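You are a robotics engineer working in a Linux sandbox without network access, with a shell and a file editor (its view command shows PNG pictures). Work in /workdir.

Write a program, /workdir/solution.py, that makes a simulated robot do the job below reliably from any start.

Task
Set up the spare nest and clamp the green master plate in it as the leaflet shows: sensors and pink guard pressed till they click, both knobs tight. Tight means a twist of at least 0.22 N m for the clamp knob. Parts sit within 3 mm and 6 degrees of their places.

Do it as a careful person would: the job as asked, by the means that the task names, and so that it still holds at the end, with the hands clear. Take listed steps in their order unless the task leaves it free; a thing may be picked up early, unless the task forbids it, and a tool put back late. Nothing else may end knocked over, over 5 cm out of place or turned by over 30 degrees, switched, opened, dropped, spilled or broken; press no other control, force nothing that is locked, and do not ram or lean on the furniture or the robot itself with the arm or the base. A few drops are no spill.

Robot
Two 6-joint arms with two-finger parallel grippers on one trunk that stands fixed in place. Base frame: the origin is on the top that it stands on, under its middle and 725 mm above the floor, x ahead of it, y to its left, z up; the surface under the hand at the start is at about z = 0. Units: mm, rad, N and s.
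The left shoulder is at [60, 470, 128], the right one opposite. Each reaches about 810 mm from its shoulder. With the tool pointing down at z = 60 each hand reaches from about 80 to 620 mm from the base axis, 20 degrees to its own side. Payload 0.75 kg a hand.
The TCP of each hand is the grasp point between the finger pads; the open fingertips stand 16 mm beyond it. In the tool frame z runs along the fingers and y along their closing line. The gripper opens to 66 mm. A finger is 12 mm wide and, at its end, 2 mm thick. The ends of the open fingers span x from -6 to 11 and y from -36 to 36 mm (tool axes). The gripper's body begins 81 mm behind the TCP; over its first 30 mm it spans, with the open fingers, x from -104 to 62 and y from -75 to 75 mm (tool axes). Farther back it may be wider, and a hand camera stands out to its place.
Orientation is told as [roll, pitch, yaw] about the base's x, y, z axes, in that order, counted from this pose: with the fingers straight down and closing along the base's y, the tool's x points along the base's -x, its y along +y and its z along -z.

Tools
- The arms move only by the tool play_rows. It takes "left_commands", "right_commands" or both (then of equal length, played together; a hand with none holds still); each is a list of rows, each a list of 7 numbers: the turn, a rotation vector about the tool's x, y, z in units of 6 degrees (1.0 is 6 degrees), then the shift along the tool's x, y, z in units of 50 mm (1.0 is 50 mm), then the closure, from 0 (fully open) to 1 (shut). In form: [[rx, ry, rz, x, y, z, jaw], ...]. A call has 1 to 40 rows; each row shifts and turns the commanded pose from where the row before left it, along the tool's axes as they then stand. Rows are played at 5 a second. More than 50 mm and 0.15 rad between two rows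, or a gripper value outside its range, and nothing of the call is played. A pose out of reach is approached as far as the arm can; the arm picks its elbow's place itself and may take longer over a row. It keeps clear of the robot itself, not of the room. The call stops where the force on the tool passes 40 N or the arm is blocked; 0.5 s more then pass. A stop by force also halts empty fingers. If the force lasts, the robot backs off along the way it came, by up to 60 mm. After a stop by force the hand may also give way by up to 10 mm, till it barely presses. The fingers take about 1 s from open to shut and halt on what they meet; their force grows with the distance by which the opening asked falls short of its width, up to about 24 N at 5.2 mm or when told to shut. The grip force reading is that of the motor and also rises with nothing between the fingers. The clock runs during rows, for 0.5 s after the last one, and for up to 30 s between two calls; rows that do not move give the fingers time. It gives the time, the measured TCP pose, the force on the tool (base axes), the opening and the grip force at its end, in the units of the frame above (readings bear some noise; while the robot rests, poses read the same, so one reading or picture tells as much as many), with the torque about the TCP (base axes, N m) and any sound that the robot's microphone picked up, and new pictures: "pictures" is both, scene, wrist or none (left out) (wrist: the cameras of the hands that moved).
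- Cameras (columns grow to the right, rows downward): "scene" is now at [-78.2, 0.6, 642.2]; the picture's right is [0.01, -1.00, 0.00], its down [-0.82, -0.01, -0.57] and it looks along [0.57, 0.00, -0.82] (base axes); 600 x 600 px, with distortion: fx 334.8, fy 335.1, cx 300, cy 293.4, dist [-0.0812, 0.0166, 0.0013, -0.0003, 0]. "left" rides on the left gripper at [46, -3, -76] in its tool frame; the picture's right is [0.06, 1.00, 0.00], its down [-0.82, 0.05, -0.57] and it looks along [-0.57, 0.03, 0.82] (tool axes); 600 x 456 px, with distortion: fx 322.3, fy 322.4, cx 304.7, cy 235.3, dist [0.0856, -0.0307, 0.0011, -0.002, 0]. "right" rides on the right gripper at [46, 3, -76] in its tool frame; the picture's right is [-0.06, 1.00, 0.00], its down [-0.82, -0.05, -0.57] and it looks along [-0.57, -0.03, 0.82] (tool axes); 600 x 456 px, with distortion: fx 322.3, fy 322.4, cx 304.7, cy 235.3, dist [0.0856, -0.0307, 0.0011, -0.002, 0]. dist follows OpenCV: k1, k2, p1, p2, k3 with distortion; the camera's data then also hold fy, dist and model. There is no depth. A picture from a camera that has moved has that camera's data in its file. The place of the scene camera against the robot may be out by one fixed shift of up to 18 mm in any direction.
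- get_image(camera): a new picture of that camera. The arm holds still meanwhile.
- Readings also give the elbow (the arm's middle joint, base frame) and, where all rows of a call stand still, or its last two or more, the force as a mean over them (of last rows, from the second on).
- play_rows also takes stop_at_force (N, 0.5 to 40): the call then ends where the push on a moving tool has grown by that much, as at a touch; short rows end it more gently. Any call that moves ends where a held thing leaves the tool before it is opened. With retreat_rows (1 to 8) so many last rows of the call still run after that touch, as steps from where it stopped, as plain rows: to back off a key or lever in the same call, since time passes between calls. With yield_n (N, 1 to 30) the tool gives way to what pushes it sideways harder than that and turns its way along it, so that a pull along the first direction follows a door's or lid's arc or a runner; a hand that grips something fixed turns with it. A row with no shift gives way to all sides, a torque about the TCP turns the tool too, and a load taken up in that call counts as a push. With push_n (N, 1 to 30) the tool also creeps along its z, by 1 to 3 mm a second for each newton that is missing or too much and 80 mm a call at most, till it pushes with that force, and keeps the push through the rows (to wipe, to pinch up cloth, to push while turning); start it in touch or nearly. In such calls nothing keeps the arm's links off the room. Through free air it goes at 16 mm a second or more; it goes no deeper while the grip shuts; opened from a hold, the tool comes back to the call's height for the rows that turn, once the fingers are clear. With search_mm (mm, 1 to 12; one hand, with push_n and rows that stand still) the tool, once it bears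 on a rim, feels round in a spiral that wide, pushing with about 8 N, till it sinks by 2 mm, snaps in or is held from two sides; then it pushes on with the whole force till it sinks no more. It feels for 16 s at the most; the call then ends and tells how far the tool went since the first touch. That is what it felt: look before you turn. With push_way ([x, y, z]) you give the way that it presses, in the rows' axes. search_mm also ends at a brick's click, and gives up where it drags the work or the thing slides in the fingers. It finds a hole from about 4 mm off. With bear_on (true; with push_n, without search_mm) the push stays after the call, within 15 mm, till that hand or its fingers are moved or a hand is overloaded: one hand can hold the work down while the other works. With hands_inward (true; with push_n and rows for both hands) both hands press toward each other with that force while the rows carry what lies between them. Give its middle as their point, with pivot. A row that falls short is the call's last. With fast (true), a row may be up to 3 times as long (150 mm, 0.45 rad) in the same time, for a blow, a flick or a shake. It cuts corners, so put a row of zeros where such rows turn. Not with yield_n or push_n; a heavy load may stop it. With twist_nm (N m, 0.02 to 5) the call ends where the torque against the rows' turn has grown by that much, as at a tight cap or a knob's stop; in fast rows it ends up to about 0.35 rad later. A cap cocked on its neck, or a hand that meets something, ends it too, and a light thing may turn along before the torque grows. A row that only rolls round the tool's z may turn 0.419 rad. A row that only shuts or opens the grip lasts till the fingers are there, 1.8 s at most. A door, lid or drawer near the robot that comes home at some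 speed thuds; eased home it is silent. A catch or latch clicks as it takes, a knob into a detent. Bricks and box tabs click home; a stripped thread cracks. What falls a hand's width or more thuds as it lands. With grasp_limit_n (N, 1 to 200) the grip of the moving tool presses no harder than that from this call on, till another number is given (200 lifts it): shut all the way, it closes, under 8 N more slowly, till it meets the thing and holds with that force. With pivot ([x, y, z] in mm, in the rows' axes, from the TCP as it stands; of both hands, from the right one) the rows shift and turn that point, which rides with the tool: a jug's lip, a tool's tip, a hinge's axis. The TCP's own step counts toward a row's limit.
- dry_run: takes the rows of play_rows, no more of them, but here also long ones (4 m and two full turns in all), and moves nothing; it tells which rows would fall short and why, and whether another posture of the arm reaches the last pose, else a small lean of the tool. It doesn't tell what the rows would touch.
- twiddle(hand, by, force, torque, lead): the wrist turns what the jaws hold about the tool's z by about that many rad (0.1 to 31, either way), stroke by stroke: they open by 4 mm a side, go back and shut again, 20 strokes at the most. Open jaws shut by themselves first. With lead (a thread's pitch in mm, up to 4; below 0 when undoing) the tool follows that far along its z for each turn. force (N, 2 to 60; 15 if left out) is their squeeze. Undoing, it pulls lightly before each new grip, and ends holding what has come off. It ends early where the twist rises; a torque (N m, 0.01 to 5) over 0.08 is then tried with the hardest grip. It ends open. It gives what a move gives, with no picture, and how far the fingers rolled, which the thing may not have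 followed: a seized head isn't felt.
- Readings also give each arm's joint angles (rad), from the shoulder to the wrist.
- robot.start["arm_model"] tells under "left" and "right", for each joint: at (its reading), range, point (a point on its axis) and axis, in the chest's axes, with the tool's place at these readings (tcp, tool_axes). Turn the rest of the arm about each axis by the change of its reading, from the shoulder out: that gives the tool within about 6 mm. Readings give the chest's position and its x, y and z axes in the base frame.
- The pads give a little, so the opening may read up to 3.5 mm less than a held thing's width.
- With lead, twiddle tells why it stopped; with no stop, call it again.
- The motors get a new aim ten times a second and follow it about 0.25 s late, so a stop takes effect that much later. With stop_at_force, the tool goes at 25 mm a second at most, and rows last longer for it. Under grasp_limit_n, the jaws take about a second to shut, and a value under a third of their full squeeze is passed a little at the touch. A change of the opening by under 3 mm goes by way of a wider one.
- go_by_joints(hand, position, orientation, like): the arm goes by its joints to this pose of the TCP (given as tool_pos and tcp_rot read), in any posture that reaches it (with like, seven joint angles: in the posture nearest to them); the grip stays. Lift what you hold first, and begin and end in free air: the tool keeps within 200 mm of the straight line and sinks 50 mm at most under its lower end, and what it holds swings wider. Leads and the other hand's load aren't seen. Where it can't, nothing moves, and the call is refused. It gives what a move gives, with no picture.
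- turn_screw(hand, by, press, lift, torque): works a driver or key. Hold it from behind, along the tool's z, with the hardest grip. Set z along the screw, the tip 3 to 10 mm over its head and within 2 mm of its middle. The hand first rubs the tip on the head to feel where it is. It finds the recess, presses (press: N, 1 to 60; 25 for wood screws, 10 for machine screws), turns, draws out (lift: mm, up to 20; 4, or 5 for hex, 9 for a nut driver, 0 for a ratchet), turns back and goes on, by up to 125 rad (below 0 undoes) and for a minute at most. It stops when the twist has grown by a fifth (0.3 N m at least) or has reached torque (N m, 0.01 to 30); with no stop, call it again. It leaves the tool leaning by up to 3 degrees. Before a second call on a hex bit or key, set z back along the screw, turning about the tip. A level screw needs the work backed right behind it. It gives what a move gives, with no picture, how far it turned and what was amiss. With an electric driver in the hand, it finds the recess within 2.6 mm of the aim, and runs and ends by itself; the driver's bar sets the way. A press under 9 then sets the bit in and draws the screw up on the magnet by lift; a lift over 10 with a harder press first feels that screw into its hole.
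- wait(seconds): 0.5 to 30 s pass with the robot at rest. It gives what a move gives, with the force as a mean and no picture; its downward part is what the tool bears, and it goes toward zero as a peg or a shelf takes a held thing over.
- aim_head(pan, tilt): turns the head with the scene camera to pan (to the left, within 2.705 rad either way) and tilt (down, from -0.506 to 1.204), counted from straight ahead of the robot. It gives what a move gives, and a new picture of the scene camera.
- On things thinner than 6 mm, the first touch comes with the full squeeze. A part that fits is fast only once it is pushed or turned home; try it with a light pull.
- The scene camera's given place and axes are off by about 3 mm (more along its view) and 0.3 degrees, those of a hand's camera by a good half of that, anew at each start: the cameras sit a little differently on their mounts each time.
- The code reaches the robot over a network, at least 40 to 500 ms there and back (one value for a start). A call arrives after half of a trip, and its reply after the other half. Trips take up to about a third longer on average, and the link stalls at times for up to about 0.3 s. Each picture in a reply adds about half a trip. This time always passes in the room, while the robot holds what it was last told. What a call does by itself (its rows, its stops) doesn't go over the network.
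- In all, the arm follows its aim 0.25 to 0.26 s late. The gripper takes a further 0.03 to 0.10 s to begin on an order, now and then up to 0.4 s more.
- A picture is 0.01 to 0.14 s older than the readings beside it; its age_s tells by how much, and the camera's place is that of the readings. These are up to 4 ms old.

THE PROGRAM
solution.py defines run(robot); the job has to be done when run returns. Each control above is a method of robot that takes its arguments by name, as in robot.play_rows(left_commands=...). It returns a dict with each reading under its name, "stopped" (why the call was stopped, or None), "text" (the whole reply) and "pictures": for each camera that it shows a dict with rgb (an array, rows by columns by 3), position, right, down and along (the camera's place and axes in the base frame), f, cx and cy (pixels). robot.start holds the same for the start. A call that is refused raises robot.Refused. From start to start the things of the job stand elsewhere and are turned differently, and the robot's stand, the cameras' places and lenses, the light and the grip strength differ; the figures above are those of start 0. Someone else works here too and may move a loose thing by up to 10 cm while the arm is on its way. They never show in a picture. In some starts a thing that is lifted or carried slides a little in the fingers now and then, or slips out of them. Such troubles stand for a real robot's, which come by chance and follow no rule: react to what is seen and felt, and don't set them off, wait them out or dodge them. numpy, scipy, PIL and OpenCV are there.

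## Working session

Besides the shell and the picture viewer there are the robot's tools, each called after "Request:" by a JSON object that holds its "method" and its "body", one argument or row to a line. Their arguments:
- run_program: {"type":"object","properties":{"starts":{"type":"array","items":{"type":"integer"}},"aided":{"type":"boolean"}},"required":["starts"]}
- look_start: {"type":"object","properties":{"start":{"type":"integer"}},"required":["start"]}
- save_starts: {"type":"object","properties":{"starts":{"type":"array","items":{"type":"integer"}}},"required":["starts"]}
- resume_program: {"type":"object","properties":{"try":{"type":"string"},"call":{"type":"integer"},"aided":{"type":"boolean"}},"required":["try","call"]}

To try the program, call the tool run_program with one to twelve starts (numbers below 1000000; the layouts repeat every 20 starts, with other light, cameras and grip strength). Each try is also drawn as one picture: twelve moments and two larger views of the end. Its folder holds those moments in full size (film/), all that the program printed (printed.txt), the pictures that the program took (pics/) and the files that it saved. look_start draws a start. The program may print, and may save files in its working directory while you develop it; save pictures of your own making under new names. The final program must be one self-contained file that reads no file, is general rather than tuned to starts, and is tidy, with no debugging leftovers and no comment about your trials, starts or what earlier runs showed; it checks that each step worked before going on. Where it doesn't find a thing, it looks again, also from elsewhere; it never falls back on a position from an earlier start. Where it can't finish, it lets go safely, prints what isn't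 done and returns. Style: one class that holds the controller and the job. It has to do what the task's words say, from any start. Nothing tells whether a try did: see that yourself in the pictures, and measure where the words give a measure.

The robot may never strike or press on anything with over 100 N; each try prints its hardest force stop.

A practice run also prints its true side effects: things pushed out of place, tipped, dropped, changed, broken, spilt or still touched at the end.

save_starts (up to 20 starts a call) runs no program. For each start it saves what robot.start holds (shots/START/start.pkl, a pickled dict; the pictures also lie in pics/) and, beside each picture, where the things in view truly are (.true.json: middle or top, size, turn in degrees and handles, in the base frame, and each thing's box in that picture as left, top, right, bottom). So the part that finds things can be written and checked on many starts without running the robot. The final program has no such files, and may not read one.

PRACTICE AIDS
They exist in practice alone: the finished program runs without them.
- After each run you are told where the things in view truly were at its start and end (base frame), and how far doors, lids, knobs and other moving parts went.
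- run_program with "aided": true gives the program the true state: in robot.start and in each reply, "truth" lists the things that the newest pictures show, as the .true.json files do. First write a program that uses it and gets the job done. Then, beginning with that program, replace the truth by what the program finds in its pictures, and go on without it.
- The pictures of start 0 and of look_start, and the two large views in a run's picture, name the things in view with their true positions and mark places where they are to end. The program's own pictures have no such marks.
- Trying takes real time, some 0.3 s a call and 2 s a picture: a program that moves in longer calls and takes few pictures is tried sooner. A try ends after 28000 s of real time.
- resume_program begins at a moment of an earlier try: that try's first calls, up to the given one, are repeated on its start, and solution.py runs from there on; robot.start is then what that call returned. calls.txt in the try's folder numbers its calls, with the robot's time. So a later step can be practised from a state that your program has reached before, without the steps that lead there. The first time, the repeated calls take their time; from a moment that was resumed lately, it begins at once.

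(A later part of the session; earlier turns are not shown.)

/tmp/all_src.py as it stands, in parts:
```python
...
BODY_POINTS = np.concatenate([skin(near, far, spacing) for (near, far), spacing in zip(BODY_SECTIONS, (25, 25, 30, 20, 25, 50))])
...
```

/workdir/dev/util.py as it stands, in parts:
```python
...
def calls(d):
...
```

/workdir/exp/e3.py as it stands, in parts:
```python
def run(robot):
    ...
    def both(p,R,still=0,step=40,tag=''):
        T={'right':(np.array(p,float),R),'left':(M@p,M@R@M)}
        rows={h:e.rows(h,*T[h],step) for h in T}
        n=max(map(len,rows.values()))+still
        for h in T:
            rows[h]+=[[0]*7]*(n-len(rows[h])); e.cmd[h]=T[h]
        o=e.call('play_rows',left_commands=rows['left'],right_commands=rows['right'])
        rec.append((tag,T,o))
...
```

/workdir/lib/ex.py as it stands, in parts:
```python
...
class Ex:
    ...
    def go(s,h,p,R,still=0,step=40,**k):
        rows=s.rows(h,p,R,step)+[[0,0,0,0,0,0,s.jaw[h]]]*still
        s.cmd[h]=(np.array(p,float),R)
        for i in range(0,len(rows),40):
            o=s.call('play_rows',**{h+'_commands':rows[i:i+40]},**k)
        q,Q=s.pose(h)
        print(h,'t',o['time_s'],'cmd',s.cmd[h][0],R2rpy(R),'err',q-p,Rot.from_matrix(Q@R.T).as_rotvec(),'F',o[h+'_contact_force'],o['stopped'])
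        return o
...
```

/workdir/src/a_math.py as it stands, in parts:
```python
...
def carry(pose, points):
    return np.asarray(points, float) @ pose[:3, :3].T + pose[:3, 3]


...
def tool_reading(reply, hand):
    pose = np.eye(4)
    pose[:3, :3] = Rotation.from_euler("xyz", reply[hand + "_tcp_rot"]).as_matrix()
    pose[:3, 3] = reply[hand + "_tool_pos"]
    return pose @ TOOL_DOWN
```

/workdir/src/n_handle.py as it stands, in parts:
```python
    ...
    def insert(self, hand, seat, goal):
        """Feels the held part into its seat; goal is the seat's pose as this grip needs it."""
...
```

```bash
cd /workdir; cat src/f_finding.py; cat dev/util.py dev/state.py
```

```text
# ---------------------------------------------------------------------------- finding things

def thing_of(kind, shape, pose, spread=RESTING):
    return SimpleNamespace(kind=kind, shape=shape, pose=pose, spread=spread, range=400.0, quality=1.0)


def tints_of(view):
    """Redness, blueness and brightness, as logarithms."""
    red, green, blue = np.moveaxis(np.log(cv2.GaussianBlur(view.rgb, (0, 0), 0.8) + 4), -1, 0)
    return np.stack([red - green, blue - green, (red + green + blue) / 3], -1)


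def bench_tint(view, nest):
    """The tint of the bench, from a strip in front of the nest and beside it."""
    strip = np.concatenate([polygon(corners(0, 0, 0, 145 + gap, 175 + gap), ANY_TONE)[:, 0] for gap in (20, 35, 50)])
    pixels = project(view, carry(nest.pose, strip[strip[:, 0] < 0]))
    return sample(tints_of(view), pixels[sample(view.free, pixels) > 0.99])


def local_mean(values, chosen, width, inertia):
    """The mean of the chosen values around each pixel, drawn to zero where few are chosen."""
    weights = chosen.astype(np.float32)
    return cv2.blur(values * weights, (width, width)) / (cv2.blur(weights, (width, width)) + inertia)


def colour_masks(view, bench):
    """Which pixels could be of each colour, judged against the bench's tint."""
    red, blue, light = np.moveaxis(tints_of(view) - bench, -1, 0)
    plain = (red < 0.4) & (blue > -0.5)
    light = light - local_mean(light, plain & (red - blue < 0.14) & (light > -0.9), 161, 0.03)
    masks = {"bench": plain & (red - blue < 0.14) & (light > -0.8), "green": plain & (blue < -0.08 - 1.05 * red) & (light > -0.5),
             "orange": (red > 0.6) & (blue < -0.3 * red), "red": (red > 0.6) & (blue > -0.42 * red) & (blue < -0.05 * red),
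             "pink": (red > 0.4) & (blue > -0.03 - 0.1 * red), "brass": (red < 0.7) & (blue < -0.6)}
    neutral = plain & ~masks["bench"] & ~masks["green"]
    return {**masks, "grey": neutral & (light > -0.75), "black": neutral & (light < -0.25),
            "dark": neutral & (light < 0), "light": light}


def in_front(view, hull):
    """The convex hull cut off just in front of the camera."""
    depths = (hull - view.pose[:3, 3]) @ view.pose[:3, 2] - 30
    kept, cut = hull[depths > 0], hull[depths <= 0, None]
    shares = depths[depths > 0] / (depths[depths > 0] - depths[depths <= 0, None])
    return np.r_[kept, (kept + shares[..., None] * (cut - kept)).reshape(-1, 3)]


def silhouettes(view, things, corner=(0, 0), size=None):
    """For each colour, the pixels that the things' solids of that colour cover."""
    covers = {}
    for thing in things:
        for solid, colour in zip(thing.shape.solids, thing.shape.colours):
            points = in_front(view, carry(thing.pose, hull_points(solid)))
            if len(points):
                paint_hull(covers.setdefault(colour, np.zeros(size or view.free.shape, np.uint8)), project(view, points) - corner, 1)
    return covers


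def union(masks, like):
    return np.any([np.zeros(like.shape, bool), *masks], 0)


def widened(mask, radius):
    return cv2.dilate(mask.astype(np.uint8), cv2.getStructuringElement(cv2.MORPH_ELLIPSE, (2 * radius + 1, 2 * radius + 1))) > 0


def odd_patches(view, colours, nest):
    """Grey pixels on the grey nest that differ from their surroundings, away from its own markings."""
    light = colours["light"].astype(np.float32)
    face, marks = (union(silhouettes(view, [thing_of("nest", shape, nest.pose)]).values(), light) for shape in (NEST_FACE, NEST_MARKS))
    bare = ~widened(~face | (view.free == 0), 4) & ~widened(marks, 4) & colours["grey"]
    odd = cv2.morphologyEx(light, cv2.MORPH_GRADIENT, np.ones((3, 3))) > 0.09
    for _ in range(2):
        odd |= np.abs(light - local_mean(light, bare & ~odd, 81, 1e-4)) > 0.15
    return ~widened(~widened(odd & bare, 4), 4)


def scene_of(view, tint, bench, supports):
    """What a search for parts needs to know of a view: colours, the bench and the size of a pixel on it."""
    grid = np.stack(np.meshgrid(*map(np.arange, view.free.shape[::-1])), -1)
    ground = at_height(view, grid, 0).reshape(*view.free.shape, 3)
    above = ground + (view.pose[:3, 3] - ground) * 50 / view.pose[2, 3]
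    on_bench, over_bench = (((points[..., :2] > bench[0]) & (points[..., :2] < bench[1])).all(-1) for points in (ground, above))
    return SimpleNamespace(view=view, colours=colour_masks(view, tint), grid=grid, on_bench=on_bench, over_bench=over_bench | on_bench, odd=np.zeros_like(on_bench),
                           scale=np.linalg.norm(ground - view.pose[:3, 3], axis=-1) / view.focal[0], relief=relief_of(supports))


def account_for(scene, things):
    """Notes the pixels of each colour that no known thing accounts for, and those that no known part hides."""
    view, colours = scene.view, scene.colours
    covers = [widened(cover, 3) & colours[colour] if colour else widened(cover, 8) for colour, cover in silhouettes(view, things).items()]
    parts = union(silhouettes(view, [thing for thing in things if thing.kind in KINDS and thing.kind != "plate"]).values(), view.free)
    vivid = union([colours[colour] for colour in ("orange", "red", "pink")], view.free)
    left = ((scene.on_bench | scene.over_bench & vivid) & ~union(covers, view.free) | scene.odd & ~widened(parts, 4)) & (view.free > 0)
    scene.things, scene.shown = things, (view.free > 0) & ~parts
    scene.news = {colour: left & colours[colour] for colour in (*PART_COLOURS, "dark")}


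def dropped(scene, kind, pose, freedom, pixel=None):
    """The pose slid along the line of sight (through the pixel, if given) till the part rests on what is under it."""
    eye, middle = scene.view.pose[:3, 3], carry(pose, kind.middle)
    way = middle - eye if pixel is None else rays(scene.view, [pixel])[0]
    points = carry(pose, kind.points) - middle

    def raised(rise):
        return eye + way * (np.reshape(rise, (-1, 1)) - points[:, 2].min() - eye[2]) / min(way[2], -1e-3)

    rises = np.arange(0.0, 101, 2)
    poses = np.tile(np.eye(4), (len(rises), 1, 1))
    poses[:, :3, 3] = raised(rises)
    if kind.has_stem and pose[2, 2] > 0.999:
        rise = NEST_FLOOR * (headroom(scene.relief.core, poses[2:3], points[np.argmin(points[:, 2])][None])[0] < 0)
    else:
        gaps = headroom(scene.relief.exact if freedom is LEANING else scene.relief.core, poses, points)
        lowest = np.argmax(gaps > -1.5)
        rise = rises[lowest] - np.clip(gaps[lowest], -1.5, 1)
    return shift(*raised(rise)[0] - middle) @ pose


def silhouette_match(view, gains, kind, pose):
    """Slides the part's silhouette to where it gains the most; gives the gain and the slide in pixels."""
    pixels = project(view, carry(pose, kind.shape.hull))
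    zoom = 40 / max(np.ptp(pixels, axis=0).max(), 40)
    small = seen_from(view, view.pose, focal=zoom * view.focal, centre=zoom * view.centre)
    low, size = np.floor(zoom * pixels.min(0)), np.ceil(zoom * np.ptp(pixels, axis=0)).astype(int) + 2
    window = np.c_[zoom * np.eye(2), size // 2 - low]
    scores = np.zeros(size[::-1] + 1, np.float32)
    for colour, stamp in silhouettes(small, [thing_of(kind.name, kind.shape, pose)], low, tuple(size[::-1])).items():
        scores += cv2.matchTemplate(cv2.warpAffine(gains[colour], window, tuple(2 * size)), stamp.astype(np.float32), cv2.TM_CCORR)
    _, score, _, place = cv2.minMaxLoc(scores)
    return score / zoom ** 2, (place - size // 2) / zoom


def agreement(scene, kind, pose):
    """The share of the part's silhouette that is in view, and the shares of that which have its colour and are unexplained."""
    pixels = project(scene.view, carry(pose, kind.shape.hull))
    low, high = (np.clip(bound, -200, 800).astype(int) for bound in (pixels.min(0), pixels.max(0) + 2))
    covers = silhouettes(scene.view, [thing_of(kind.name, kind.shape, pose)], low, tuple(np.maximum(high - low, 1)[::-1]))
    pixels = np.argwhere(covers.get(kind.colour, [[0]])) + low[::-1]
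    seen = pixels[((pixels >= 0) & (pixels < scene.shown.shape)).all(1)]
    seen = tuple(seen[scene.shown[tuple(seen.T)]].T)
    return len(seen[0]) / max(len(pixels), 1), *(masks[kind.colour][seen].sum() / max(len(seen[0]), 1) for masks in (scene.colours, scene.news))


def fit_part(scene, kind, pose, freedom):
    """Fits a part that rests on what is under it, and rates it: its quality is about 1 for a true part."""
    others = [thing for thing in scene.things if distance(thing.shape, carry(inverse(thing.pose) @ pose, kind.middle)) < 80]
    for reaches in ((7, 5, 3), (3, 2, 1.5)):
        pose = dropped(scene, kind, pose, freedom)
        fit = fit_shape([scene.view], kind.shape, pose, freedom, carry(pose, kind.middle), others, reaches=reaches)
        pose = fit.pose
    part = thing_of(kind.name, kind.shape, pose, freedom)
    part.in_view, coloured, fresh = agreement(scene, kind, pose)
    part.quality = (min(fit.share / kind.clarity, 1.1) * min(coloured + 0.3, 1) * min(0.8 + 0.4 * fresh, 1) * min(fit.count / 35, 1)
                    * (0.92 if freedom is LEANING else 1) * (fresh > 0.12))
    part.merit = part.quality ** 3 * (fit.count + 60) * (0.85 if freedom is LEANING else 1) * (1 if pose[2, 2] > 0.99 else 0.8)
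    part.range = np.linalg.norm(carry(pose, kind.middle) - scene.view.pose[:3, 3]) / part.in_view if part.in_view else np.inf
    part.quality = min(part.quality, part.in_view - 0.06)
    return part


def identify(scene, seed):
    """The part that best accounts for the unexplained pixels at the seed."""
    kinds = [kind for kind in KINDS.values() if scene.news[kind.colour][seed[1], seed[0]] and kind.name != "plate"]
    colours = scene.colours
    gains = {colour: (np.where(scene.news[colour], 1, np.where(colours[colour], -0.1, -0.4 - 0.6 * colours["bench"])) * scene.shown).astype(np.float32)
             for colour in {colour for kind in kinds for colour in kind.shape.colours}}
    around = at_height(scene.view, [seed], 20)[0, :2] + 25 * spokes(8)[:, :2]
    freedoms = [RESTING] + [LEANING] * bool(np.ptp(sample(scene.relief.near, (around - RELIEF_CORNER) / RELIEF_CELL)) > 4)
    matches = []
    for kind in kinds:
        for attitude in kind.attitudes + kind.leanings * (len(freedoms) > 1):
            is_rest = any(attitude is rest for rest in kind.attitudes)
            pose = dropped(scene, kind, attitude, RESTING if is_rest else LEANING, seed)
            score, slide = silhouette_match(scene.view, gains, kind, pose)
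            matches.append((score, kind, pose, seed + slide, is_rest))
    matches.sort(key=lambda match: -match[0])
    parts, tried = [], []
    for score, kind, pose, pixel, is_rest in matches:
        family = kind.name, *np.round(np.abs(pose[2, :3]) * is_rest, 1)
        if score > 0.6 * matches[0][0] and tried.count(family) < (2 if is_rest else 4):
            tried.append(family)
            for freedom in freedoms if is_rest else [LEANING]:
                start = dropped(scene, kind, pose, freedom, pixel)
                if agreement(scene, kind, start)[0] > 0.6 and not (freedom is LEANING and any(part.quality > 0.93 for part in parts)):
                    parts.append(fit_part(scene, kind, start, freedom))
    return max(parts, key=lambda part: part.merit, default=None)


def new_parts(scene):
    """Finds the parts that account for the unexplained patches of a near view."""
    found, open_to_search = [], ~widened(scene.view.free == 0, 8) & (scene.scale < 1.3)
    for _ in range(14):
        widths = {colour: cv2.distanceTransform((mask & open_to_search).astype(np.uint8), cv2.DIST_L2, 3) * scene.scale
                  for colour, mask in scene.news.items()}
        width = next((widths[colour] for colour, least in PART_COLOURS.items() if widths[colour].max() > least), None)
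        if width is None:
            break
        seed = scene.grid.reshape(-1, 2)[width.argmax()]
        part = identify(scene, seed)
        new_parts.log.append((seed, part and '%s q%.2f in%.2f' % (part.kind, part.quality, part.in_view)))
        if part and part.quality > 0.6:
            found.append(part)
            account_for(scene, scene.things + [part])
        open_to_search &= np.linalg.norm(scene.grid - seed, axis=-1) * scene.scale > (4 if found and part is found[-1] else 22) + width.max()
    return found


new_parts.log = []


def find_large(scene, shape, headings, spread):
    """Finds the rack or the plate: the widest unexplained patch of its colour."""
    view, middle, colour = scene.view, shift(*np.mean(shape.bounds, 0)), shape.colours[0]
    patch = ~widened(~widened(scene.news[colour], 3), 3)
    seed = scene.grid.reshape(-1, 2)[cv2.distanceTransform(patch.astype(np.uint8), cv2.DIST_L2, 3).argmax()]
    point = at_height(view, [seed], middle[2, 3] + 2 * spread[0])[0]
    gains, kind = {colour: np.where(patch, 1, -1).astype(np.float32)}, SimpleNamespace(name=colour, shape=shape)
    matches = [(*silhouette_match(view, gains, kind, shift(*point) @ turn(z=yaw) @ inverse(middle)), yaw)
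               for yaw in np.arange(headings) * np.pi / 24]
    fits = []
    for _, slide, yaw in sorted(matches, key=lambda match: -match[0])[:6]:
        pivot = at_height(view, [seed + slide], point[2])[0]
        fits.append(best_fit([view], shape, shift(*pivot) @ turn(z=yaw) @ inverse(middle), [20, 20, *spread, 0.2],
                             pivot, (), (span(24, 2), span(24, 2), 0, 0, 0, span(0.06, 0.03)), reaches=(3, 2, 1.5)))
    return max(fits, key=lambda fit: fit.count * fit.share)
import sys,glob,pickle,json,os,time
open('/tmp/all_src.py','w').write(''.join(open(f).read() for f in sorted(glob.glob('/workdir/src/[a-z]_*.py')))); exec(compile(open('/tmp/all_src.py').read(),'/tmp/all_src.py','exec'))
sys.path.insert(0,'/workdir/lib')
np.set_printoptions(precision=2,suppress=True,linewidth=220)
def start(i): return pickle.load(open(f'/workdir/shots/{i}/start.pkl','rb'))
def truth(i):
    T={}
    for cam in ['scene','left','right']:
        for t in json.load(open(f'/workdir/shots/{i}/pics/000_{cam}.true.json'))['things']: T[(t['name'],tuple(t['centre']))]=t
    return list(T.values())
def tile(ims,cols,f='/workdir/tmp/a.png'):
    h=max(i.shape[0] for i in ims);w=max(i.shape[1] for i in ims)
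    ims=[cv2.copyMakeBorder(i,0,h-i.shape[0],0,w-i.shape[1],0) for i in ims]; ims+=[ims[0]*0]*((-len(ims))%cols)
    cv2.imwrite(f,np.vstack([np.hstack(ims[i:i+cols]) for i in range(0,len(ims),cols)]))
def draw(view,items,scale=1,crop=None,pad=25):
    im=np.ascontiguousarray(view.rgb[...,::-1]).astype('u1'); o=np.zeros(2)
    if crop is not None:
        c=project(view,crop[0]); r=crop[1]; o=np.round(c-r)
        im=cv2.warpAffine(im,np.array([[scale,0,-o[0]*scale],[0,scale,-o[1]*scale]],float),(int(2*r*scale),)*2,flags=cv2.INTER_CUBIC)
    elif scale!=1: im=cv2.warpAffine(im,np.array([[scale,0,0],[0,scale,0]],float),(int(im.shape[1]*scale),int(im.shape[0]*scale)),flags=cv2.INTER_LINEAR)
    for k,(shape,pose) in enumerate(items):
        e=outline(view,shape,pose)
        for u in project(view,carry(pose,e[:,0])): cv2.circle(im,tuple(np.round((u-o)*scale*8).astype(int)),6,[(0,255,0),(0,255,255),(255,0,255)][k%3],-1,cv2.LINE_AA,3)
    return np.ascontiguousarray(im[::-1,::-1]) if view.rgb.shape[0]<600 else im
def label(im,t): return cv2.putText(im,str(t),(4,14),0,.45,(0,255,255),1,cv2.LINE_AA)
def calls(d):
    f=open(d+'/calls.pkl','rb'); L=[]
    while True:
        try: L.append(pickle.load(f))
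        except Exception: break
    files={c:[x for x in sorted(glob.glob(f'{d}/pics/*_{c}.png'),key=lambda x:int(x.split('/')[-1].split('_')[0])) if '/000_' not in x] for c in ('left','right','scene')}
    for n,a,o in L[1:]:
        if isinstance(o,dict):
            for c,p in o['pictures'].items(): p['file']=files[c].pop(0) if files[c] else None
    return L
def pic(L,n):
    while not L[n][2]["pictures"]: n-=1
    (c,p),=L[n][2]['pictures'].items(); im=cv2.imread(p['file'])
    return label(np.ascontiguousarray(im if c=='scene' else im[::-1,::-1]),n)
class Done(BaseException): pass
class Replay:
    replay=1
    class Refused(Exception): pass
    def __init__(s,d,upto=10**9,strict=True):
        s.d=d; s.L=calls(d); s.n=0; s.start=s.L[0][2]; s.upto=upto; s.last=s.start; s.strict=strict
        for p in s.start['pictures'].values(): p['rgb']=cv2.imdecode(p['rgb'],1)
    def __getattr__(s,name):
        def call(**k):
            s.n+=1
            if s.n>=len(s.L) or s.n>s.upto: raise Done()
            n,a,o=s.L[s.n]
            if n!=name: print('diverged at',s.n,n,name); raise Done()
            if isinstance(o,str): raise s.Refused(o)
            for c,p in o['pictures'].items(): p['rgb']=cv2.imread(p['file'])[...,::-1]
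            s.last={**s.last,**o}
            return o
        return call
class Fake:
    """ideal arms, start pictures only: for catching errors before a run"""
    replay=1
    class Refused(Exception): pass
    def __init__(s,i):
        s.start=start(i); s.n=0; s.T={h:tool_reading(s.start,h) for h in HANDS}; s.o=dict(s.start); s.last=s.start; s.rows=0
        s.start['truth']=truth(i); s.Q={}
    def get_image(s,camera): s.n+=1; return {'pictures':{camera:s.start['pictures'][camera]},'truth':s.start['truth']}
    def twiddle(s,**k): return s.play_rows()
    def play_rows(s,**k):
        s.n+=1
        for h in HANDS:
            for r in k.get(h+'_commands',[]):
                s.rows+=1; s.T[h]=s.T[h]@shift(*np.array(r[3:6])*50)@turn(*np.array(r[:3])*np.radians(6)); s.o[h+'_grip_width']=66*(1-r[6])
            sh=np.array([60,470 if h=='left' else -470,128.]); c=joints_for(sh,s.T[h]); b,f=dead_band(c); s.Q[h]=q=np.clip(s.Q.get(h,c),c-f,c-b); T=arm_frames(sh,q)[2]
            s.o[h+'_tool_pos']=T[:3,3].tolist(); s.o[h+'_tcp_rot']=Rotation.from_matrix((T@TOOL_DOWN)[:3,:3]).as_euler('xyz').tolist()
        return dict(s.o)
"""python dev/state.py RUN N -> tmp/state.py : job state just before call N+1"""
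import sys,base64,zlib,pickle,os
sys.path.insert(0,'/workdir/dev'); import util
d,n='/workdir/runs/'+sys.argv[1],int(sys.argv[2])
os.makedirs('/tmp/st/start'+d.split('start')[-1],exist_ok=True); os.chdir('/tmp/st/start'+d.split('start')[-1])
g={}; exec(compile(open(d+'/solution.py').read(),'sol','exec'),g)
try: g['run'](util.Replay(d,n))
except util.Done:
    tb=sys.exc_info()[2]; j=None
    while tb:
        for v in list(tb.tb_frame.f_locals.values()):
            if isinstance(v,g['NestJob']): j=v
        tb=tb.tb_next
S={k:v for k,v in vars(j).items() if k!='robot' and k not in sys.argv[3:]}
open('/workdir/tmp/state.py','w').write('import pickle as _p, zlib as _z, base64 as _b\nSTATE=_p.loads(_z.decompress(_b.b64decode(%r)))\n'%base64.b64encode(zlib.compress(pickle.dumps(S))))
print(list(S), os.path.getsize('/workdir/tmp/state.py'))
```

```bash
cd /workdir; cat src/a_math.py src/c_vision.py
```

```text
"""Sets up the spare nest and clamps the master plate in it, in the order of the leaflet.

Units are mm, rad, N and s. Poses are 4 x 4 matrices. The work frame is the robot's base frame
as the scene camera sees it, with the bench at z = 0. Both arms are calibrated on the nest's own
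markings, and every part is measured with the hand cameras before and after it is moved.
"""
from types import SimpleNamespace

import cv2
import numpy as np
from scipy.optimize import least_squares
from scipy.spatial.transform import Rotation

# ---------------------------------------------------------------------------- poses

UP = np.array([0.0, 0.0, 1.0])


def shift(x=0.0, y=0.0, z=0.0):
    pose = np.eye(4)
    pose[:3, 3] = x, y, z
    return pose


def turn(x=0.0, y=0.0, z=0.0):
    """The pose that turns by this rotation vector."""
    pose = np.eye(4)
    pose[:3, :3] = cv2.Rodrigues(np.array([x, y, z], float))[0]
    return pose


def inverse(pose):
    back = np.eye(4)
    back[:3, :3] = pose[:3, :3].T
    back[:3, 3] = -pose[:3, 3] @ pose[:3, :3]
    return back


def carry(pose, points):
    return np.asarray(points, float) @ pose[:3, :3].T + pose[:3, 3]


def rotation_vector(matrix):
    return Rotation.from_matrix(matrix[:3, :3]).as_rotvec()


def nudged(pose, step):
    """The pose shifted by step[:3] and turned about its own origin by step[3:], in outer axes."""
    moved = turn(*step[3:]) @ pose
    moved[:3, 3] = pose[:3, 3] + step[:3]
    return moved


def difference(pose, origin):
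    """The step that nudges origin to pose."""
    return np.r_[pose[:3, 3] - origin[:3, 3], rotation_vector(pose[:3, :3] @ origin[:3, :3].T)]


def unit(vector):
    return vector / (np.linalg.norm(vector, axis=-1, keepdims=True) + 1e-12)


def heading(pose):
    return np.arctan2(pose[1, 0], pose[0, 0])


# ---------------------------------------------------------------------------- arms

HANDS = ("right", "left")
OTHER = {"right": "left", "left": "right"}
TOOL_DOWN = np.diag([-1.0, 1.0, -1.0, 1.0])
UPPER_ARM, FOREARM, HAND_LENGTH = np.array([59.5, 0.0, 300.0]), 300.0, 199.7
JOINT_LOW = np.array([-2.9, -1.6, 0.45, -2.9, 0.2, -2.9])
JOINT_HIGH = np.array([2.9, 1.15, 2.95, 2.9, 2.12, 2.9])
SMALLEST_MOVE = np.array([0.3, 3.0, 1.5, 0.5, 0.5, 0.5]) / 1000
FULL_OPENING = 66.0


def arm_frames(shoulder, q):
    """The frames of the upper arm, the forearm and the tool."""
    upper = shift(*shoulder) @ turn(z=q[0]) @ turn(y=q[1])
    fore = upper @ shift(*UPPER_ARM) @ turn(y=q[2])
    tool = fore @ shift(z=FOREARM) @ turn(z=q[3]) @ turn(y=q[4]) @ turn(z=q[5]) @ shift(z=HAND_LENGTH)
    return upper, fore, tool


def joints_for(shoulder, tool):
    """The joint angles (elbow up) for one or many tool poses; stretched where out of reach."""
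    x, y, z = np.moveaxis(tool[..., :3, 3] - HAND_LENGTH * tool[..., :3, 2] - shoulder, -1, 0)
    upper, crook = np.linalg.norm(UPPER_ARM), np.arctan2(UPPER_ARM[0], UPPER_ARM[2])
    bend = np.arccos(np.clip((x * x + y * y + z * z - upper ** 2 - FOREARM ** 2) / (2 * upper * FOREARM), -1, 1))
    waist = np.arctan2(y, x)
    pitch = np.arctan2(np.hypot(x, y), z) + bend - np.arctan2(FOREARM * np.sin(bend), upper + FOREARM * np.cos(bend))
    across = np.stack([-np.sin(waist), np.cos(waist), 0 * waist], -1)
    along = np.stack([np.cos(waist) * np.sin(pitch), np.sin(waist) * np.sin(pitch), np.cos(pitch)], -1)
    rest = np.stack([np.cross(across, along), across, along], -2) @ tool[..., :3, :3]
    return np.stack([waist, pitch - bend - crook, bend + crook, np.arctan2(rest[..., 1, 2], rest[..., 0, 2]),
                     np.arccos(np.clip(rest[..., 2, 2], -1, 1)), np.arctan2(rest[..., 2, 1], -rest[..., 2, 0])], -1)


def weight_torques(q):
    """Roughly what the arm's own weight asks of each joint, in N m."""
    hand = 0.8 * (np.sin(q[1] + q[2]) * np.cos(q[4]) + np.cos(q[1] + q[2]) * np.sin(q[4]) * np.cos(q[3]))
    elbow = 4.0 * np.sin(q[1] + q[2]) + hand
    return np.array([0, 7.1 * np.sin(q[1] + 0.196) + elbow, elbow, 0, hand, 0])


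def dead_band(q):
    """By how much the command must lead each joint to move it backwards and forwards."""
    load = weight_torques(q)
    backwards = np.array([-2, -12 - 4.2 * load[1], -15, -3.5, -4 - 6 * load[4], -2.5])
    forwards = np.array([2, 3 - 0.75 * load[1], 3, 3.5, 4 - 6 * load[4], 2.5])
    return backwards / 1000, forwards / 1000


# An arm's errors: joint zeros, bending under load, the shoulder's place, the camera's seat.
ERROR_SPREAD = np.r_[[0.03, 0.02, 0.02, 0.05, 0.05, 0.05], [0.001, 0.002, 0.005],
                     [12, 12, 8], [0.1, 0.1, 0.1], [0.003, 0.003, 0.003]]


def joint_errors(errors, q):
    return errors[:6] + np.array([0, errors[6], errors[7], 0, errors[8], 0]) * (weight_torques(q) - [0, 7, 4, 0, 0, 0])


def true_tool(shoulder, errors, q):
    return arm_frames(shoulder + errors[9:12], q + joint_errors(errors, q))[2]


def tool_reading(reply, hand):
    pose = np.eye(4)
    pose[:3, :3] = Rotation.from_euler("xyz", reply[hand + "_tcp_rot"]).as_matrix()
    pose[:3, 3] = reply[hand + "_tool_pos"]
    return pose @ TOOL_DOWN


# ---------------------------------------------------------------------------- cameras

TONE_AXES = np.array([[1 / 3, 0.45, -0.25], [1 / 3, 0.0, 0.5], [1 / 3, -0.45, -0.25]], np.float32)


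def camera_pose(picture):
    pose = shift(*picture["position"])
    pose[:3, :3] = Rotation.from_matrix(np.array([picture[axis] for axis in ("right", "down", "along")]).T).as_matrix()
    return pose


def view_of(picture, pose):
    """A picture as brightness, redness and greenness, with its camera and a mask of usable pixels."""
    rgb = np.asarray(picture["rgb"], np.float32)
    free = np.zeros(rgb.shape[:2], np.float32)
    free[2:-2, 2:-2] = 1
    return SimpleNamespace(rgb=rgb, tones=rgb @ TONE_AXES, free=free, pose=pose, lens=np.array(picture["dist"], float),
                           focal=np.array([picture["f"], picture["fy"]]), centre=np.array([picture["cx"], picture["cy"]]))


def seen_from(view, pose, **changes):
    return SimpleNamespace(**{**vars(view), "pose": pose, **changes})


def project(view, points):
    pose = view.pose.astype(points.dtype)
    seen = (points - pose[:3, 3]) @ pose[:3, :3]
    depth = np.maximum(seen[..., 2], 1.0)
    x, y = np.clip(seen[..., 0] / depth, -60, 60), np.clip(seen[..., 1] / depth, -60, 60)
    spread = np.minimum(x * x + y * y, 2.0)
    (k1, k2, p1, p2, _), (fx, fy), (cx, cy) = view.lens.tolist(), view.focal.tolist(), view.centre.tolist()
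    scale = 1 + spread * (k1 + k2 * spread) + 2 * (p1 * y + p2 * x)
    return np.stack([(x * scale + p2 * spread) * fx + cx, (y * scale + p1 * spread) * fy + cy], -1)


def rays(view, pixels):
    matrix = np.r_[np.c_[np.diag(view.focal), view.centre], [[0, 0, 1]]]
    flat = cv2.undistortPoints(np.array(pixels, float).reshape(-1, 1, 2), matrix, view.lens)[:, 0]
    return np.c_[flat, np.ones(len(flat))] @ view.pose[:3, :3].T


def at_height(view, pixels, z):
    ways = rays(view, pixels)
    return view.pose[:3, 3] + ways * ((z - view.pose[2, 3]) / np.minimum(ways[:, 2], -1e-3))[:, None]


def sample(image, pixels):
    flat = pixels.reshape(-1, 2).astype(np.float32)
    padded = np.resize(flat, (len(flat) // 1000 + 1, 1000, 2))
    values = cv2.remap(image, padded, None, cv2.INTER_LINEAR, borderMode=cv2.BORDER_REPLICATE)
    return values.reshape(-1, *image.shape[2:])[:len(flat)].reshape(*pixels.shape[:-1], *image.shape[2:])


def paint_hull(image, pixels, value):
    cv2.fillConvexPoly(image, cv2.convexHull(np.round(pixels * 8).astype(np.int32)), value, shift=3)


def pixels_and_normals(view, points, tangents):
    pixels = project(view, points)
    along = unit(project(view, points + 0.2 * tangents) - pixels)
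    return pixels, np.stack([-along[..., 1], along[..., 0]], -1)


# ---------------------------------------------------------------------------- fitting shapes to edges


def outline(view, shape, pose, others=()):
    """The creases of the shape that the view should show, past itself and the other things."""
    eye = carry(inverse(pose), view.pose[:3, 3])
    edges = np.concatenate([shape.creases, *limbs(shape, eye)])
    ways = unit(eye - edges[:, 0])
    shown = np.maximum((edges[:, 2] * ways).sum(1), (edges[:, 3] * ways).sum(1)) > 0.05
    shown &= sample(view.free, project(view, carry(pose, edges[:, 0]))) > 0.99
    edges, ways = edges[shown], ways[shown]
    sight = edges[:, None, 0] + ways[:, None] * np.geomspace(1, 90, 22)[:, None]
    shown = np.ones(len(edges), bool)
    if len(shape.solids):
        shown = distance(shape, sight).min(1) > np.clip(distance(shape, edges[:, 0]), -0.7, 0) - 0.2
    for other in others:
        shown &= distance(other.shape, carry(inverse(other.pose) @ pose, sight[:, 4:])).min(1) > 1.0
    return edges[shown]


def tone_step(change, tones):
    """The size of a change of tone, counted along the expected one where that is known."""
    return np.where(tones.any(-1), (change * tones).sum(-1), np.linalg.norm(change, axis=-1))


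def best_poses(view, edges, poses, blur, count=1):
    """Of many candidate poses, those whose outline lies best on the picture's edges."""
    tones = cv2.GaussianBlur(view.tones, (0, 0), blur)
    edges = edges[::len(edges) // 130 + 1].astype(np.float32)
    scores = []
    for batch in np.array_split(poses.astype(np.float32), len(poses) // 300 + 1):
        points, tangents = (edges[:, i] @ batch[:, :3, :3].transpose(0, 2, 1) for i in (0, 1))
        pixels, normals = pixels_and_normals(view, points + batch[:, None, :3, 3], tangents)
        outer, inner = sample(tones, pixels + blur * normals), sample(tones, pixels - blur * normals)
        steps = tone_step(outer - inner, edges[:, 4]) / (np.maximum(outer[..., 0], inner[..., 0]) + 20)
        scores.append((np.tanh(steps / 0.12) * sample(view.free, pixels)).sum(1))
    return poses[np.argsort(-np.concatenate(scores))[:count]]


def match_edges(view, edges, pose, reach):
    """For each crease, the nearest strong edge across it: its pixel, normal and whether there is one."""
    pixels, normals = pixels_and_normals(view, carry(pose, edges[:, 0]), edges[:, 1] @ pose[:3, :3].T)
    offsets = np.arange(-reach - 1, reach + 1.01, 0.5)
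    across = pixels[:, None] + normals[:, None] * offsets[:, None]
    aside = 0.7 * normals[:, None, ::-1] * [1, -1]
    profile = (sample(view.tones, across + aside) + sample(view.tones, across - aside)) / 2
    steps = tone_step(profile[:, 2:] - profile[:, :-2], edges[:, None, 4]) / (profile[..., :1].mean(1) + 20)
    peaks = (steps[:, 1:-1] >= steps[:, :-2]) & (steps[:, 1:-1] > steps[:, 2:])
    merit = peaks * np.sqrt(np.maximum(steps[:, 1:-1], 0)) * np.exp(-0.5 * (offsets[2:-2] / reach) ** 2)
    best, rows = merit.argmax(1), np.arange(len(edges))
    before, peak, after = (steps[rows, best + i] for i in range(3))
    offset = offsets[best + 2] + 0.25 * np.clip((before - after) / np.minimum(before - 2 * peak + after, -1e-6), -1, 1)
    found = peaks[rows, best] & (peak > 0.025) & (sample(view.free, across[:, [0, -1]]).min(1) > 0.99)
    return pixels + normals * offset[:, None], normals, found


def fit_shape(views, shape, expected, spread, pivot, others=(), start=None, reaches=(5, 3, 2, 1.5)):
    """Moves the shape onto the edges in the views, held to the expected pose by the given spread.

    Gives the pose, the share and number of creases that lie on an edge, and the covariance of
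    the step about the pivot (a point in outer axes).
    """
    spread = np.asarray(spread, float)
    origin = shift(*pivot)
    local = inverse(origin) @ expected
    step = np.zeros(6) if start is None else difference(start @ inverse(local), origin)
    pose = nudged(origin, step) @ local
    probes = np.diag([0.1] * 3 + [0.001] * 3)
    for reach in reaches:
        matches = []
        for view in views:
            edges = outline(view, shape, pose, others)
            matches.append((view, edges[:, 0], *match_edges(view, edges, pose, reach)))
        found = np.concatenate([match[4] for match in matches])

        def misses(trial):
            trial_pose = nudged(origin, trial) @ local
            return np.concatenate([((project(view, carry(trial_pose, points)) - pixels) * normals).sum(1)
                                   for view, points, pixels, normals, _ in matches])

        miss = misses(step)
        slopes = np.array([(misses(step + probe) - miss) / probe.max() for probe in probes]).T
        for width in reach * np.array([0.7, 0.5, 0.35, 0.3]):
            weighted = slopes.T * found / (1 + (miss / width) ** 2) ** 2
            information = weighted @ slopes + np.diag(spread ** -2)
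            change = -np.linalg.solve(information, weighted @ miss + step / spread ** 2)
            step, miss = step + change, miss + slopes @ change
        pose = nudged(origin, step) @ local
    on_edge = int((found & (np.abs(miss) < 0.8)).sum())
    return SimpleNamespace(pose=pose, share=on_edge / max(len(found), 1), count=on_edge, step=step,
                           covariance=np.linalg.inv(information))


def best_fit(views, shape, expected, spread, pivot, others, ranges, reaches=(4, 3, 2, 1.5), count=3):
    """Fits from the expected pose and from the best of a grid of steps; a far fit must be clearly better."""
    edges = outline(views[0], shape, expected, others)
    if len(edges) < 10:
        return SimpleNamespace(pose=expected, share=0.0, count=0, step=np.zeros(6))
    starts = best_poses(views[0], edges, poses_around(expected, pivot, *ranges), 1.5, count)
    fits = [fit_shape(views, shape, expected, spread, pivot, others, start, reaches) for start in (expected, *starts)]
    return max(fits, key=lambda fit: fit.count * fit.share * (1.15 if fit is fits[0] else 1))


def poses_around(pose, pivot, *ranges):
    """The pose nudged about the pivot by every combination of the six ranges of steps."""
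    steps = np.stack(np.meshgrid(*ranges), -1).reshape(-1, 6)
    moves = np.tile(np.eye(4), (len(steps), 1, 1))
    moves[:, :3, :3] = Rotation.from_rotvec(steps[:, 3:]).as_matrix()
    moves[:, :3, 3] = pivot + steps[:, :3]
    return moves @ shift(*-pivot) @ pose


def span(limit, spacing):
    return np.arange(-round(limit / spacing), round(limit / spacing) + 1) * spacing
```

```bash
cd /workdir; for s in 8 2; do echo "== $s"; grep "PLAN\|SETBACK\|HEARD\|END" runs/019_start$s/notes.txt | cut -c1-230 | head -70; done; ls runs/019_start*/ | grep -v dbg_
```

```text
== 8
58 PLAN sensor right cost 0.9 lean 15 15 w 18 [ 421. -416.   -0.] [453.   6.   5.] seat True t 154 cpu 58
71 HEARD snap
74 PLAN sensor right cost 4.1 lean 30 30 w 18 [ 637. -198.    0.] [368.  15.   5.] seat True t 188 cpu 60
99 HEARD snap
102 PLAN long block right cost 4.0 lean 20 20 w 14.0 [ 429. -153.    0.] [160.  70.   0.] rest False t 247 cpu 66
116 PLAN short block right cost 2.4 lean 25 25 w 22.0 [ 423. -475.    0.] [341. 128.   4.] seat True t 278 cpu 71
135 PLAN medium block left cost 1.2 lean 15 15 w 18.0 [ 229. -126.   50.] [425. 118.  54.] seat True t 318 cpu 74
185 PLAN long block left cost 0.4 lean 5 5 w 14.0 [160.  70.  50.] [508. 106.  54.] seat True t 438 cpu 80
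202 PLAN pin right cost 0.9 lean 15 15 w 15 [ 232. -297.   -0.] [513. -45.   5.] seat True t 473 cpu 86
222 PLAN pin right cost 0.8 lean 15 15 w 15 [ 656. -379.   -0.] [302.  71.   5.] seat True t 516 cpu 90
244 PLAN pin right cost 1.1 lean 15 15 w 15 [ 637. -241.   -0.] [302. -46.   5.] seat True t 560 cpu 93
264 PLAN post right cost 8.3 lean 30 30 w 16 [ 552. -369.    5.] [546.  11.   5.] seat False t 605 cpu 97
284 PLAN post left cost 2.5 lean 25 25 w 16 [546.  11.   5.] [545. 101.   5.] seat True t 644 cpu 101
308 PLAN post right cost 3.3 lean 30 30 w 16 [ 552. -310.    5.] [546.  11.   5.] seat True t 690 cpu 104
327 PLAN pillar right cost 4.1 lean 0 0 w 24.0 [ 395. -299.   43.] [160.  70.  43.] rest False t 728 cpu 110
341 PLAN pillar left cost 1.3 lean 5 5 w 24.0 [160.  70.   0.] [428. 195.  16.] seat True t 760 cpu 115
366 PLAN pillar right cost 1.3 lean 5 5 w 24.0 [ 329. -302.   -0.] [429. -94.  16.] seat True t 821 cpu 119
388 PLAN plate left cost 0.2 lean 0 0 w 8 [430. 379.  41.] [422.  50.  54.] seat True t 874 cpu 122
406 PLAN finger right cost 3.2 lean 0 0 w 22 [  93. -134.    0.] [160. -80.   0.] rest False t 911 cpu 126
421 PLAN finger left cost 0.4 lean 0 0 w 22 [160. -80.  10.] [428. 183.  69.] seat True t 942 cpu 128
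440 PLAN finger right cost 0.4 lean 0 0 w 22 [ 240. -440.   10.] [429. -82.  69.] seat True t 986 cpu 131
464 PLAN collar right cost 3.1 lean 0 0 w 22 [ 322. -214.    9.] [160. -80.   9.] rest False t 1032 cpu 137
478 PLAN collar left cost 0.3 lean 0 0 w 22 [160. -80.   0.] [428. 183.  69.] seat True t 1058 cpu 140
496 PLAN collar right cost 0.3 lean 0 0 w 22 [ 156. -230.    9.] [429. -82.  78.] seat True t 1098 cpu 143
517 PLAN knob right cost 3.4 lean 0 0 w 34 [ 232. -204.   -0.] [160. -80.   0.] rest False t 1139 cpu 149
532 PLAN knob left cost 0.5 lean 0 0 w 34 [160. -80.   0.] [428. 183.  78.] seat True t 1167 cpu 152
549 SETBACK the left arm was stopped: stopped in row 7 (left hand): the force on the tool passed its limit at 40 N (the readings are from after the stop); the commanded pose is now the measured one [431.42 194.92 113.01]
556 PLAN knob left cost 3.4 lean 1 0 w 34 [160. 260.   0.] [160. -80.   0.] rest False t 1216 cpu 158
571 PLAN knob left cost 0.5 lean 0 0 w 34 [160. -80.   0.] [428. 183.  78.] seat True t 1242 cpu 162
609 PLAN knob right cost 4.1 lean 15 15 w 34 [ 106. -348.   -0.] [160. -80.   0.] rest False t 1331 cpu 165
624 PLAN knob right cost 0.5 lean 0 0 w 34 [160. -80.   0.] [429. -82.  78.] seat True t 1359 cpu 167
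660 PLAN guard right cost 1.5 lean 20 20 w 25.5 [ 264. -357.   -0.] [422.  50.  61.] seat True t 1443 cpu 170
677 HEARD snap
683 END []
== 2
48 PLAN sensor right cost 0.8 lean 15 15 w 18 [ 350. -164.   -0.] [423.  -1.   5.] seat True t 136 cpu 59
62 HEARD snap
65 PLAN sensor right cost 1.2 lean 15 15 w 18 [ 657. -424.   -0.] [338.   8.   5.] seat True t 174 cpu 62
75 SETBACK the right arm was stopped: stopped in row 10 (right hand): the arm was blocked (hand on something outside); the commanded pose is now the measured one [ 630.31 -410.37  175.76]
81 PLAN sensor left cost 0.3 lean 2 0 w 18 [117.  93.   0.] [338.   8.   5.] seat True t 209 cpu 65
100 HEARD snap
103 PLAN long block right cost 3.2 lean 5 5 w 14.0 [ 307. -241.   -0.] [120.  90.   0.] rest False t 252 cpu 70
119 PLAN medium block right cost 3.1 lean 0 0 w 18.0 [ 360. -345.   50.] [190.  50.  50.] rest False t 287 cpu 75
121 SETBACK the medium block no longer lies as it did [ 365.17 -344.26   82.21]
487 SETBACK the right arm was stopped: stopped in row 8 (right hand): the force on the tool passed its limit at 40 N (the readings are from after the stop); the commanded pose is now the measured one [ 565.69 -334.5   183.66]
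640 SETBACK the right arm was stopped: stopped in row 5 (right hand): the force on the tool passed its limit at 60 N (the readings are from after the stop); the commanded pose is now the measured one [ 565.23 -457.59  184.9 ]
840 SETBACK the left arm was stopped: stopped in row 21 (left hand): the force on the tool passed its limit at 40 N (the readings are from after the stop); the commanded pose is now the measured one [564.9  587.67 187.97]
990 SETBACK the right arm was stopped: stopped in row 7 (right hand): the force on the tool passed its limit at 40 N (the readings are from after the stop); the commanded pose is now the measured one [ 617.52 -446.31  189.86]
1132 SETBACK the left arm was stopped: stopped in row 28 (left hand): the force on the tool passed its limit at 40 N (the readings are from after the stop); the commanded pose is now the measured one [558.53 533.31 189.49]
1412 END ['long block', 'medium block', 'short block', 'pin', 'pin', 'pin', 'post', 'post', 'pillar', 'pillar', 'plate', 'finger', 'finger', 'collar', 'collar', 'knob', 'knob', 'guard']
runs/019_start0/:
calls.pkl
calls.txt
film.png
looks.pkl
notes.txt
printed.txt
solution.py

runs/019_start2/:
calls.pkl
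calls.txt
film.png
looks.pkl
notes.txt
printed.txt
solution.py
states.pkl

runs/019_start3/:
calls.pkl
calls.txt
film.png
looks.pkl
notes.txt
printed.txt
solution.py
states.pkl

runs/019_start6/:
calls.pkl
calls.txt
film.png
looks.pkl
notes.txt
printed.txt
solution.py
states.pkl

runs/019_start8/:
calls.pkl
calls.txt
film.png
looks.pkl
notes.txt
printed.txt
solution.py
states.pkl

runs/019_start9/:
calls.pkl
calls.txt
film.png
looks.pkl
notes.txt
printed.txt
solution.py
```

```bash
cd /workdir; cat > tmp/stops.py <<'E'
import sys; sys.path.insert(0,'/workdir/dev')
from util import *
for d in sys.argv[1:]:
    L=calls('/workdir/runs/'+d); k=0
    for i,(n,a,o) in enumerate(L):
        if isinstance(o,dict) and o.get('stopped') and 'torque' not in o['stopped']:
            h='left' if 'left_commands' in a else 'right'
            T=tool_reading(o,h); P=carry(T,BODY_POINTS); j=P[:,0].argmax()
            k+=1
            if k>9: continue
            print(d,i,h,len(a[h+'_commands']),o['stopped'][11:80].replace('the force on the tool passed its limit','F'),'pos',T[:3,3].round(),'x',T[:3,0],'z',T[:3,2],'maxx %.0f'%P[j,0],'F',o[h+'_contact_force'],'M',o[h+'_torque'])
E
python tmp/stops.py 019_start8 019_start2 019_start3 019_start6 019_start9 019_start0 | cut -c1-300
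```

```text
019_start8 549 left 7 row 7 (left hand): F at 40 N (th pos [413. 196. 114.] x [-0.26 -0.97  0.02] z [-0.06 -0.   -1.  ] maxx 497 F [2.5, -2.4, 3.2] M [0.28, -0.06, 0.01]
019_start2 75 right 40 row 10 (right hand): the arm was blocked (hand on something outside); pos [ 642. -404.  177.] x [0.62 0.76 0.19] z [ 0.22  0.07 -0.97] maxx 701 F [-8.5, -0.7, -3.4] M [-0.08, 0.24, 0.0]
019_start2 487 right 10 row 8 (right hand): F at 40 N (t pos [ 578. -328.  184.] x [-0.98  0.2  -0.02] z [ 0.03  0.03 -1.  ] maxx 683 F [14.8, 3.9, 11.6] M [0.29, -1.22, -0.5]
019_start2 640 right 14 row 5 (right hand): F at 60 N (t pos [ 577. -452.  185.] x [-1.   -0.06 -0.03] z [ 0.03  0.01 -1.  ] maxx 681 F [4.4, 0.5, 1.9] M [-0.09, 0.22, -0.02]
019_start2 840 left 21 row 21 (left hand): F at 40 N (t pos [580. 590. 186.] x [-0.92  0.39  0.05] z [-0.04  0.05 -1.  ] maxx 691 F [-0.2, 0.9, 1.3] M [-0.09, -0.46, -0.14]
019_start2 990 right 11 row 7 (right hand): F at 40 N (t pos [ 630. -441.  191.] x [ 0.37 -0.93  0.02] z [ 0.19  0.05 -0.98] maxx 695 F [-11.2, -2.2, -2.1] M [0.23, -0.89, -0.09]
019_start2 1132 left 28 row 28 (left hand): F at 40 N (t pos [573. 536. 188.] x [-0.97 -0.24  0.02] z [-0.04  0.06 -1.  ] maxx 685 F [15.4, 1.3, 11.2] M [0.22, -1.15, -0.13]
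019_start3 185 right 24 row 22 (right hand): the arm was blocked (arm near the robot's body); pos [ 198. -413.  126.] x [-0.67  0.6   0.44] z [-0.34  0.29 -0.9 ] maxx 332 F [-3.7, 0.1, -6.3] M [0.04, -0.22, -0.13]
019_start6 348 right 13 row 12 (right hand): the arm was blocked (arm near the robot's body); pos [ 136. -343.  115.] x [-0.92 -0.13  0.36] z [-0.37  0.04 -0.93] maxx 285 F [0.3, 1.4, -6.9] M [0.16, -0.16, -0.07]
019_start6 524 left 8 row 8 (left hand): F at 46 N (th pos [410. 154. 110.] x [-0.06 -1.    0.03] z [ 0.1  -0.04 -0.99] maxx 479 F [5.0, -6.9, 0.9] M [-0.31, -0.18, 0.04]
019_start6 640 right 7 row 7 (right hand): F at 40 N (t pos [394. -78. 114.] x [ 0.99 -0.12 -0.1 ] z [-0.1   0.04 -0.99] maxx 467 F [-5.1, -5.0, -1.6] M [0.31, -0.05, -0.09]
019_start6 663 right 7 row 7 (right hand): F at 42 N (t pos [422. -77. 115.] x [0.97 0.25 0.05] z [ 0.02  0.11 -0.99] maxx 485 F [-3.3, -3.5, -3.6] M [0.15, -0.32, 0.05]
019_start6 664 right 5 row 5 (right hand): the held thing left the tool; the commanded pose  pos [423. -76. 142.] x [0.97 0.24 0.04] z [ 0.02  0.11 -0.99] maxx 485 F [5.6, 5.7, 4.7] M [-0.19, 0.24, 0.04]
019_start6 954 left 8 row 8 (left hand): F at 40 N (th pos [574. 567. 185.] x [-0.97  0.23  0.02] z [-0.    0.07 -1.  ] maxx 681 F [16.6, 2.6, 12.2] M [0.15, -1.01, -0.11]
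019_start9 3662 right 12 row 12 (right hand): the held thing left the tool; the commanded pose pos [ 307. -308.   78.] x [-0.84 -0.55  0.03] z [-0.02 -0.02 -1.  ] maxx 412 F [-3.7, -1.4, -3.8] M [0.1, -0.23, 0.02]
019_start9 3805 right 2 row 1 (right hand): F at 48 N (t pos [ 222. -236.   16.] x [ 0.05 -1.    0.02] z [-0.03 -0.02 -1.  ] maxx 301 F [0.1, -0.6, -1.6] M [0.03, -0.02, 0.01]
019_start9 4037 right 2 row 1 (right hand): F at 48 N (t pos [ 221. -239.   17.] x [ 0.04 -1.    0.  ] z [-0.02 -0.   -1.  ] maxx 299 F [-1.4, -0.5, -0.2] M [0.02, 0.03, -0.11]
019_start9 4219 right 2 row 1 (right hand): F at 40 N (t pos [ 227. -238.   16.] x [ 0.05 -1.    0.01] z [ 0.01 -0.01 -1.  ] maxx 303 F [1.1, 2.5, -1.2] M [0.22, -0.13, 0.0]
019_start9 4338 right 2 row 1 (right hand): F at 48 N (t pos [ 306. -313.   16.] x [-0.89  0.45 -0.  ] z [-0.01 -0.03 -1.  ] maxx 413 F [-2.2, -0.2, -2.2] M [0.1, -0.27, 0.01]
019_start9 4535 right 17 row 11 (right hand): the held thing left the tool; the commanded pose pos [ 315. -156.  109.] x [-0.98 -0.21 -0.02] z [ 0.02 -0.01 -1.  ] maxx 421 F [-6.9, -8.7, -2.3] M [0.13, -0.24, -0.01]
019_start9 4629 right 2 row 1 (right hand): F at 45 N (t pos [ 309. -318.   17.] x [-0.9   0.44 -0.02] z [-0.   -0.05 -1.  ] maxx 416 F [1.3, 0.1, 0.9] M [-0.1, 0.26, -0.02]
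019_start9 4687 right 2 row 1 (right hand): F at 44 N (t pos [ 308. -316.   17.] x [-0.9   0.44 -0.01] z [-0.01 -0.04 -1.  ] maxx 415 F [-0.8, -1.3, -0.9] M [-0.09, 0.1, 0.06]
019_start9 4715 right 2 row 1 (right hand): F at 45 N (t pos [ 308. -315.   17.] x [-0.9   0.43 -0.02] z [ 0.   -0.05 -1.  ] maxx 413 F [1.5, -0.1, 1.0] M [-0.1, 0.24, -0.04]
019_start0 840 right 2 row 1 (right hand): F at 40 N (t pos [ 311. -308.   16.] x [-0.42 -0.91  0.06] z [ 0.   -0.07 -1.  ] maxx 390 F [-4.3, -1.3, -1.0] M [0.22, -0.17, -0.03]
019_start0 1509 right 2 row 1 (right hand): F at 41 N (t pos [ 176. -208.   15.] x [-0.17 -0.98  0.01] z [ 0.06 -0.02 -1.  ] maxx 250 F [-1.2, -1.9, -0.1] M [0.16, 0.01, -0.06]
019_start0 1675 right 2 row 1 (right hand): F at 40 N (t pos [ 313. -308.   16.] x [-0.41 -0.91  0.04] z [ 0.02 -0.05 -1.  ] maxx 391 F [-2.7, -1.7, 0.5] M [0.16, -0.08, -0.1]
019_start0 4720 right 2 row 1 (right hand): F at 40 N (t pos [ 177. -207.   14.] x [-0.16 -0.99  0.03] z [ 0.05 -0.04 -1.  ] maxx 252 F [0.2, -1.1, -1.2] M [0.21, -0.03, -0.02]
019_start0 8151 right 2 row 1 (right hand): F at 40 N (t pos [ 310. -307.   16.] x [-0.41 -0.91  0.05] z [ 0.01 -0.06 -1.  ] maxx 389 F [0.3, 2.1, 1.6] M [-0.12, 0.19, -0.07]
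```

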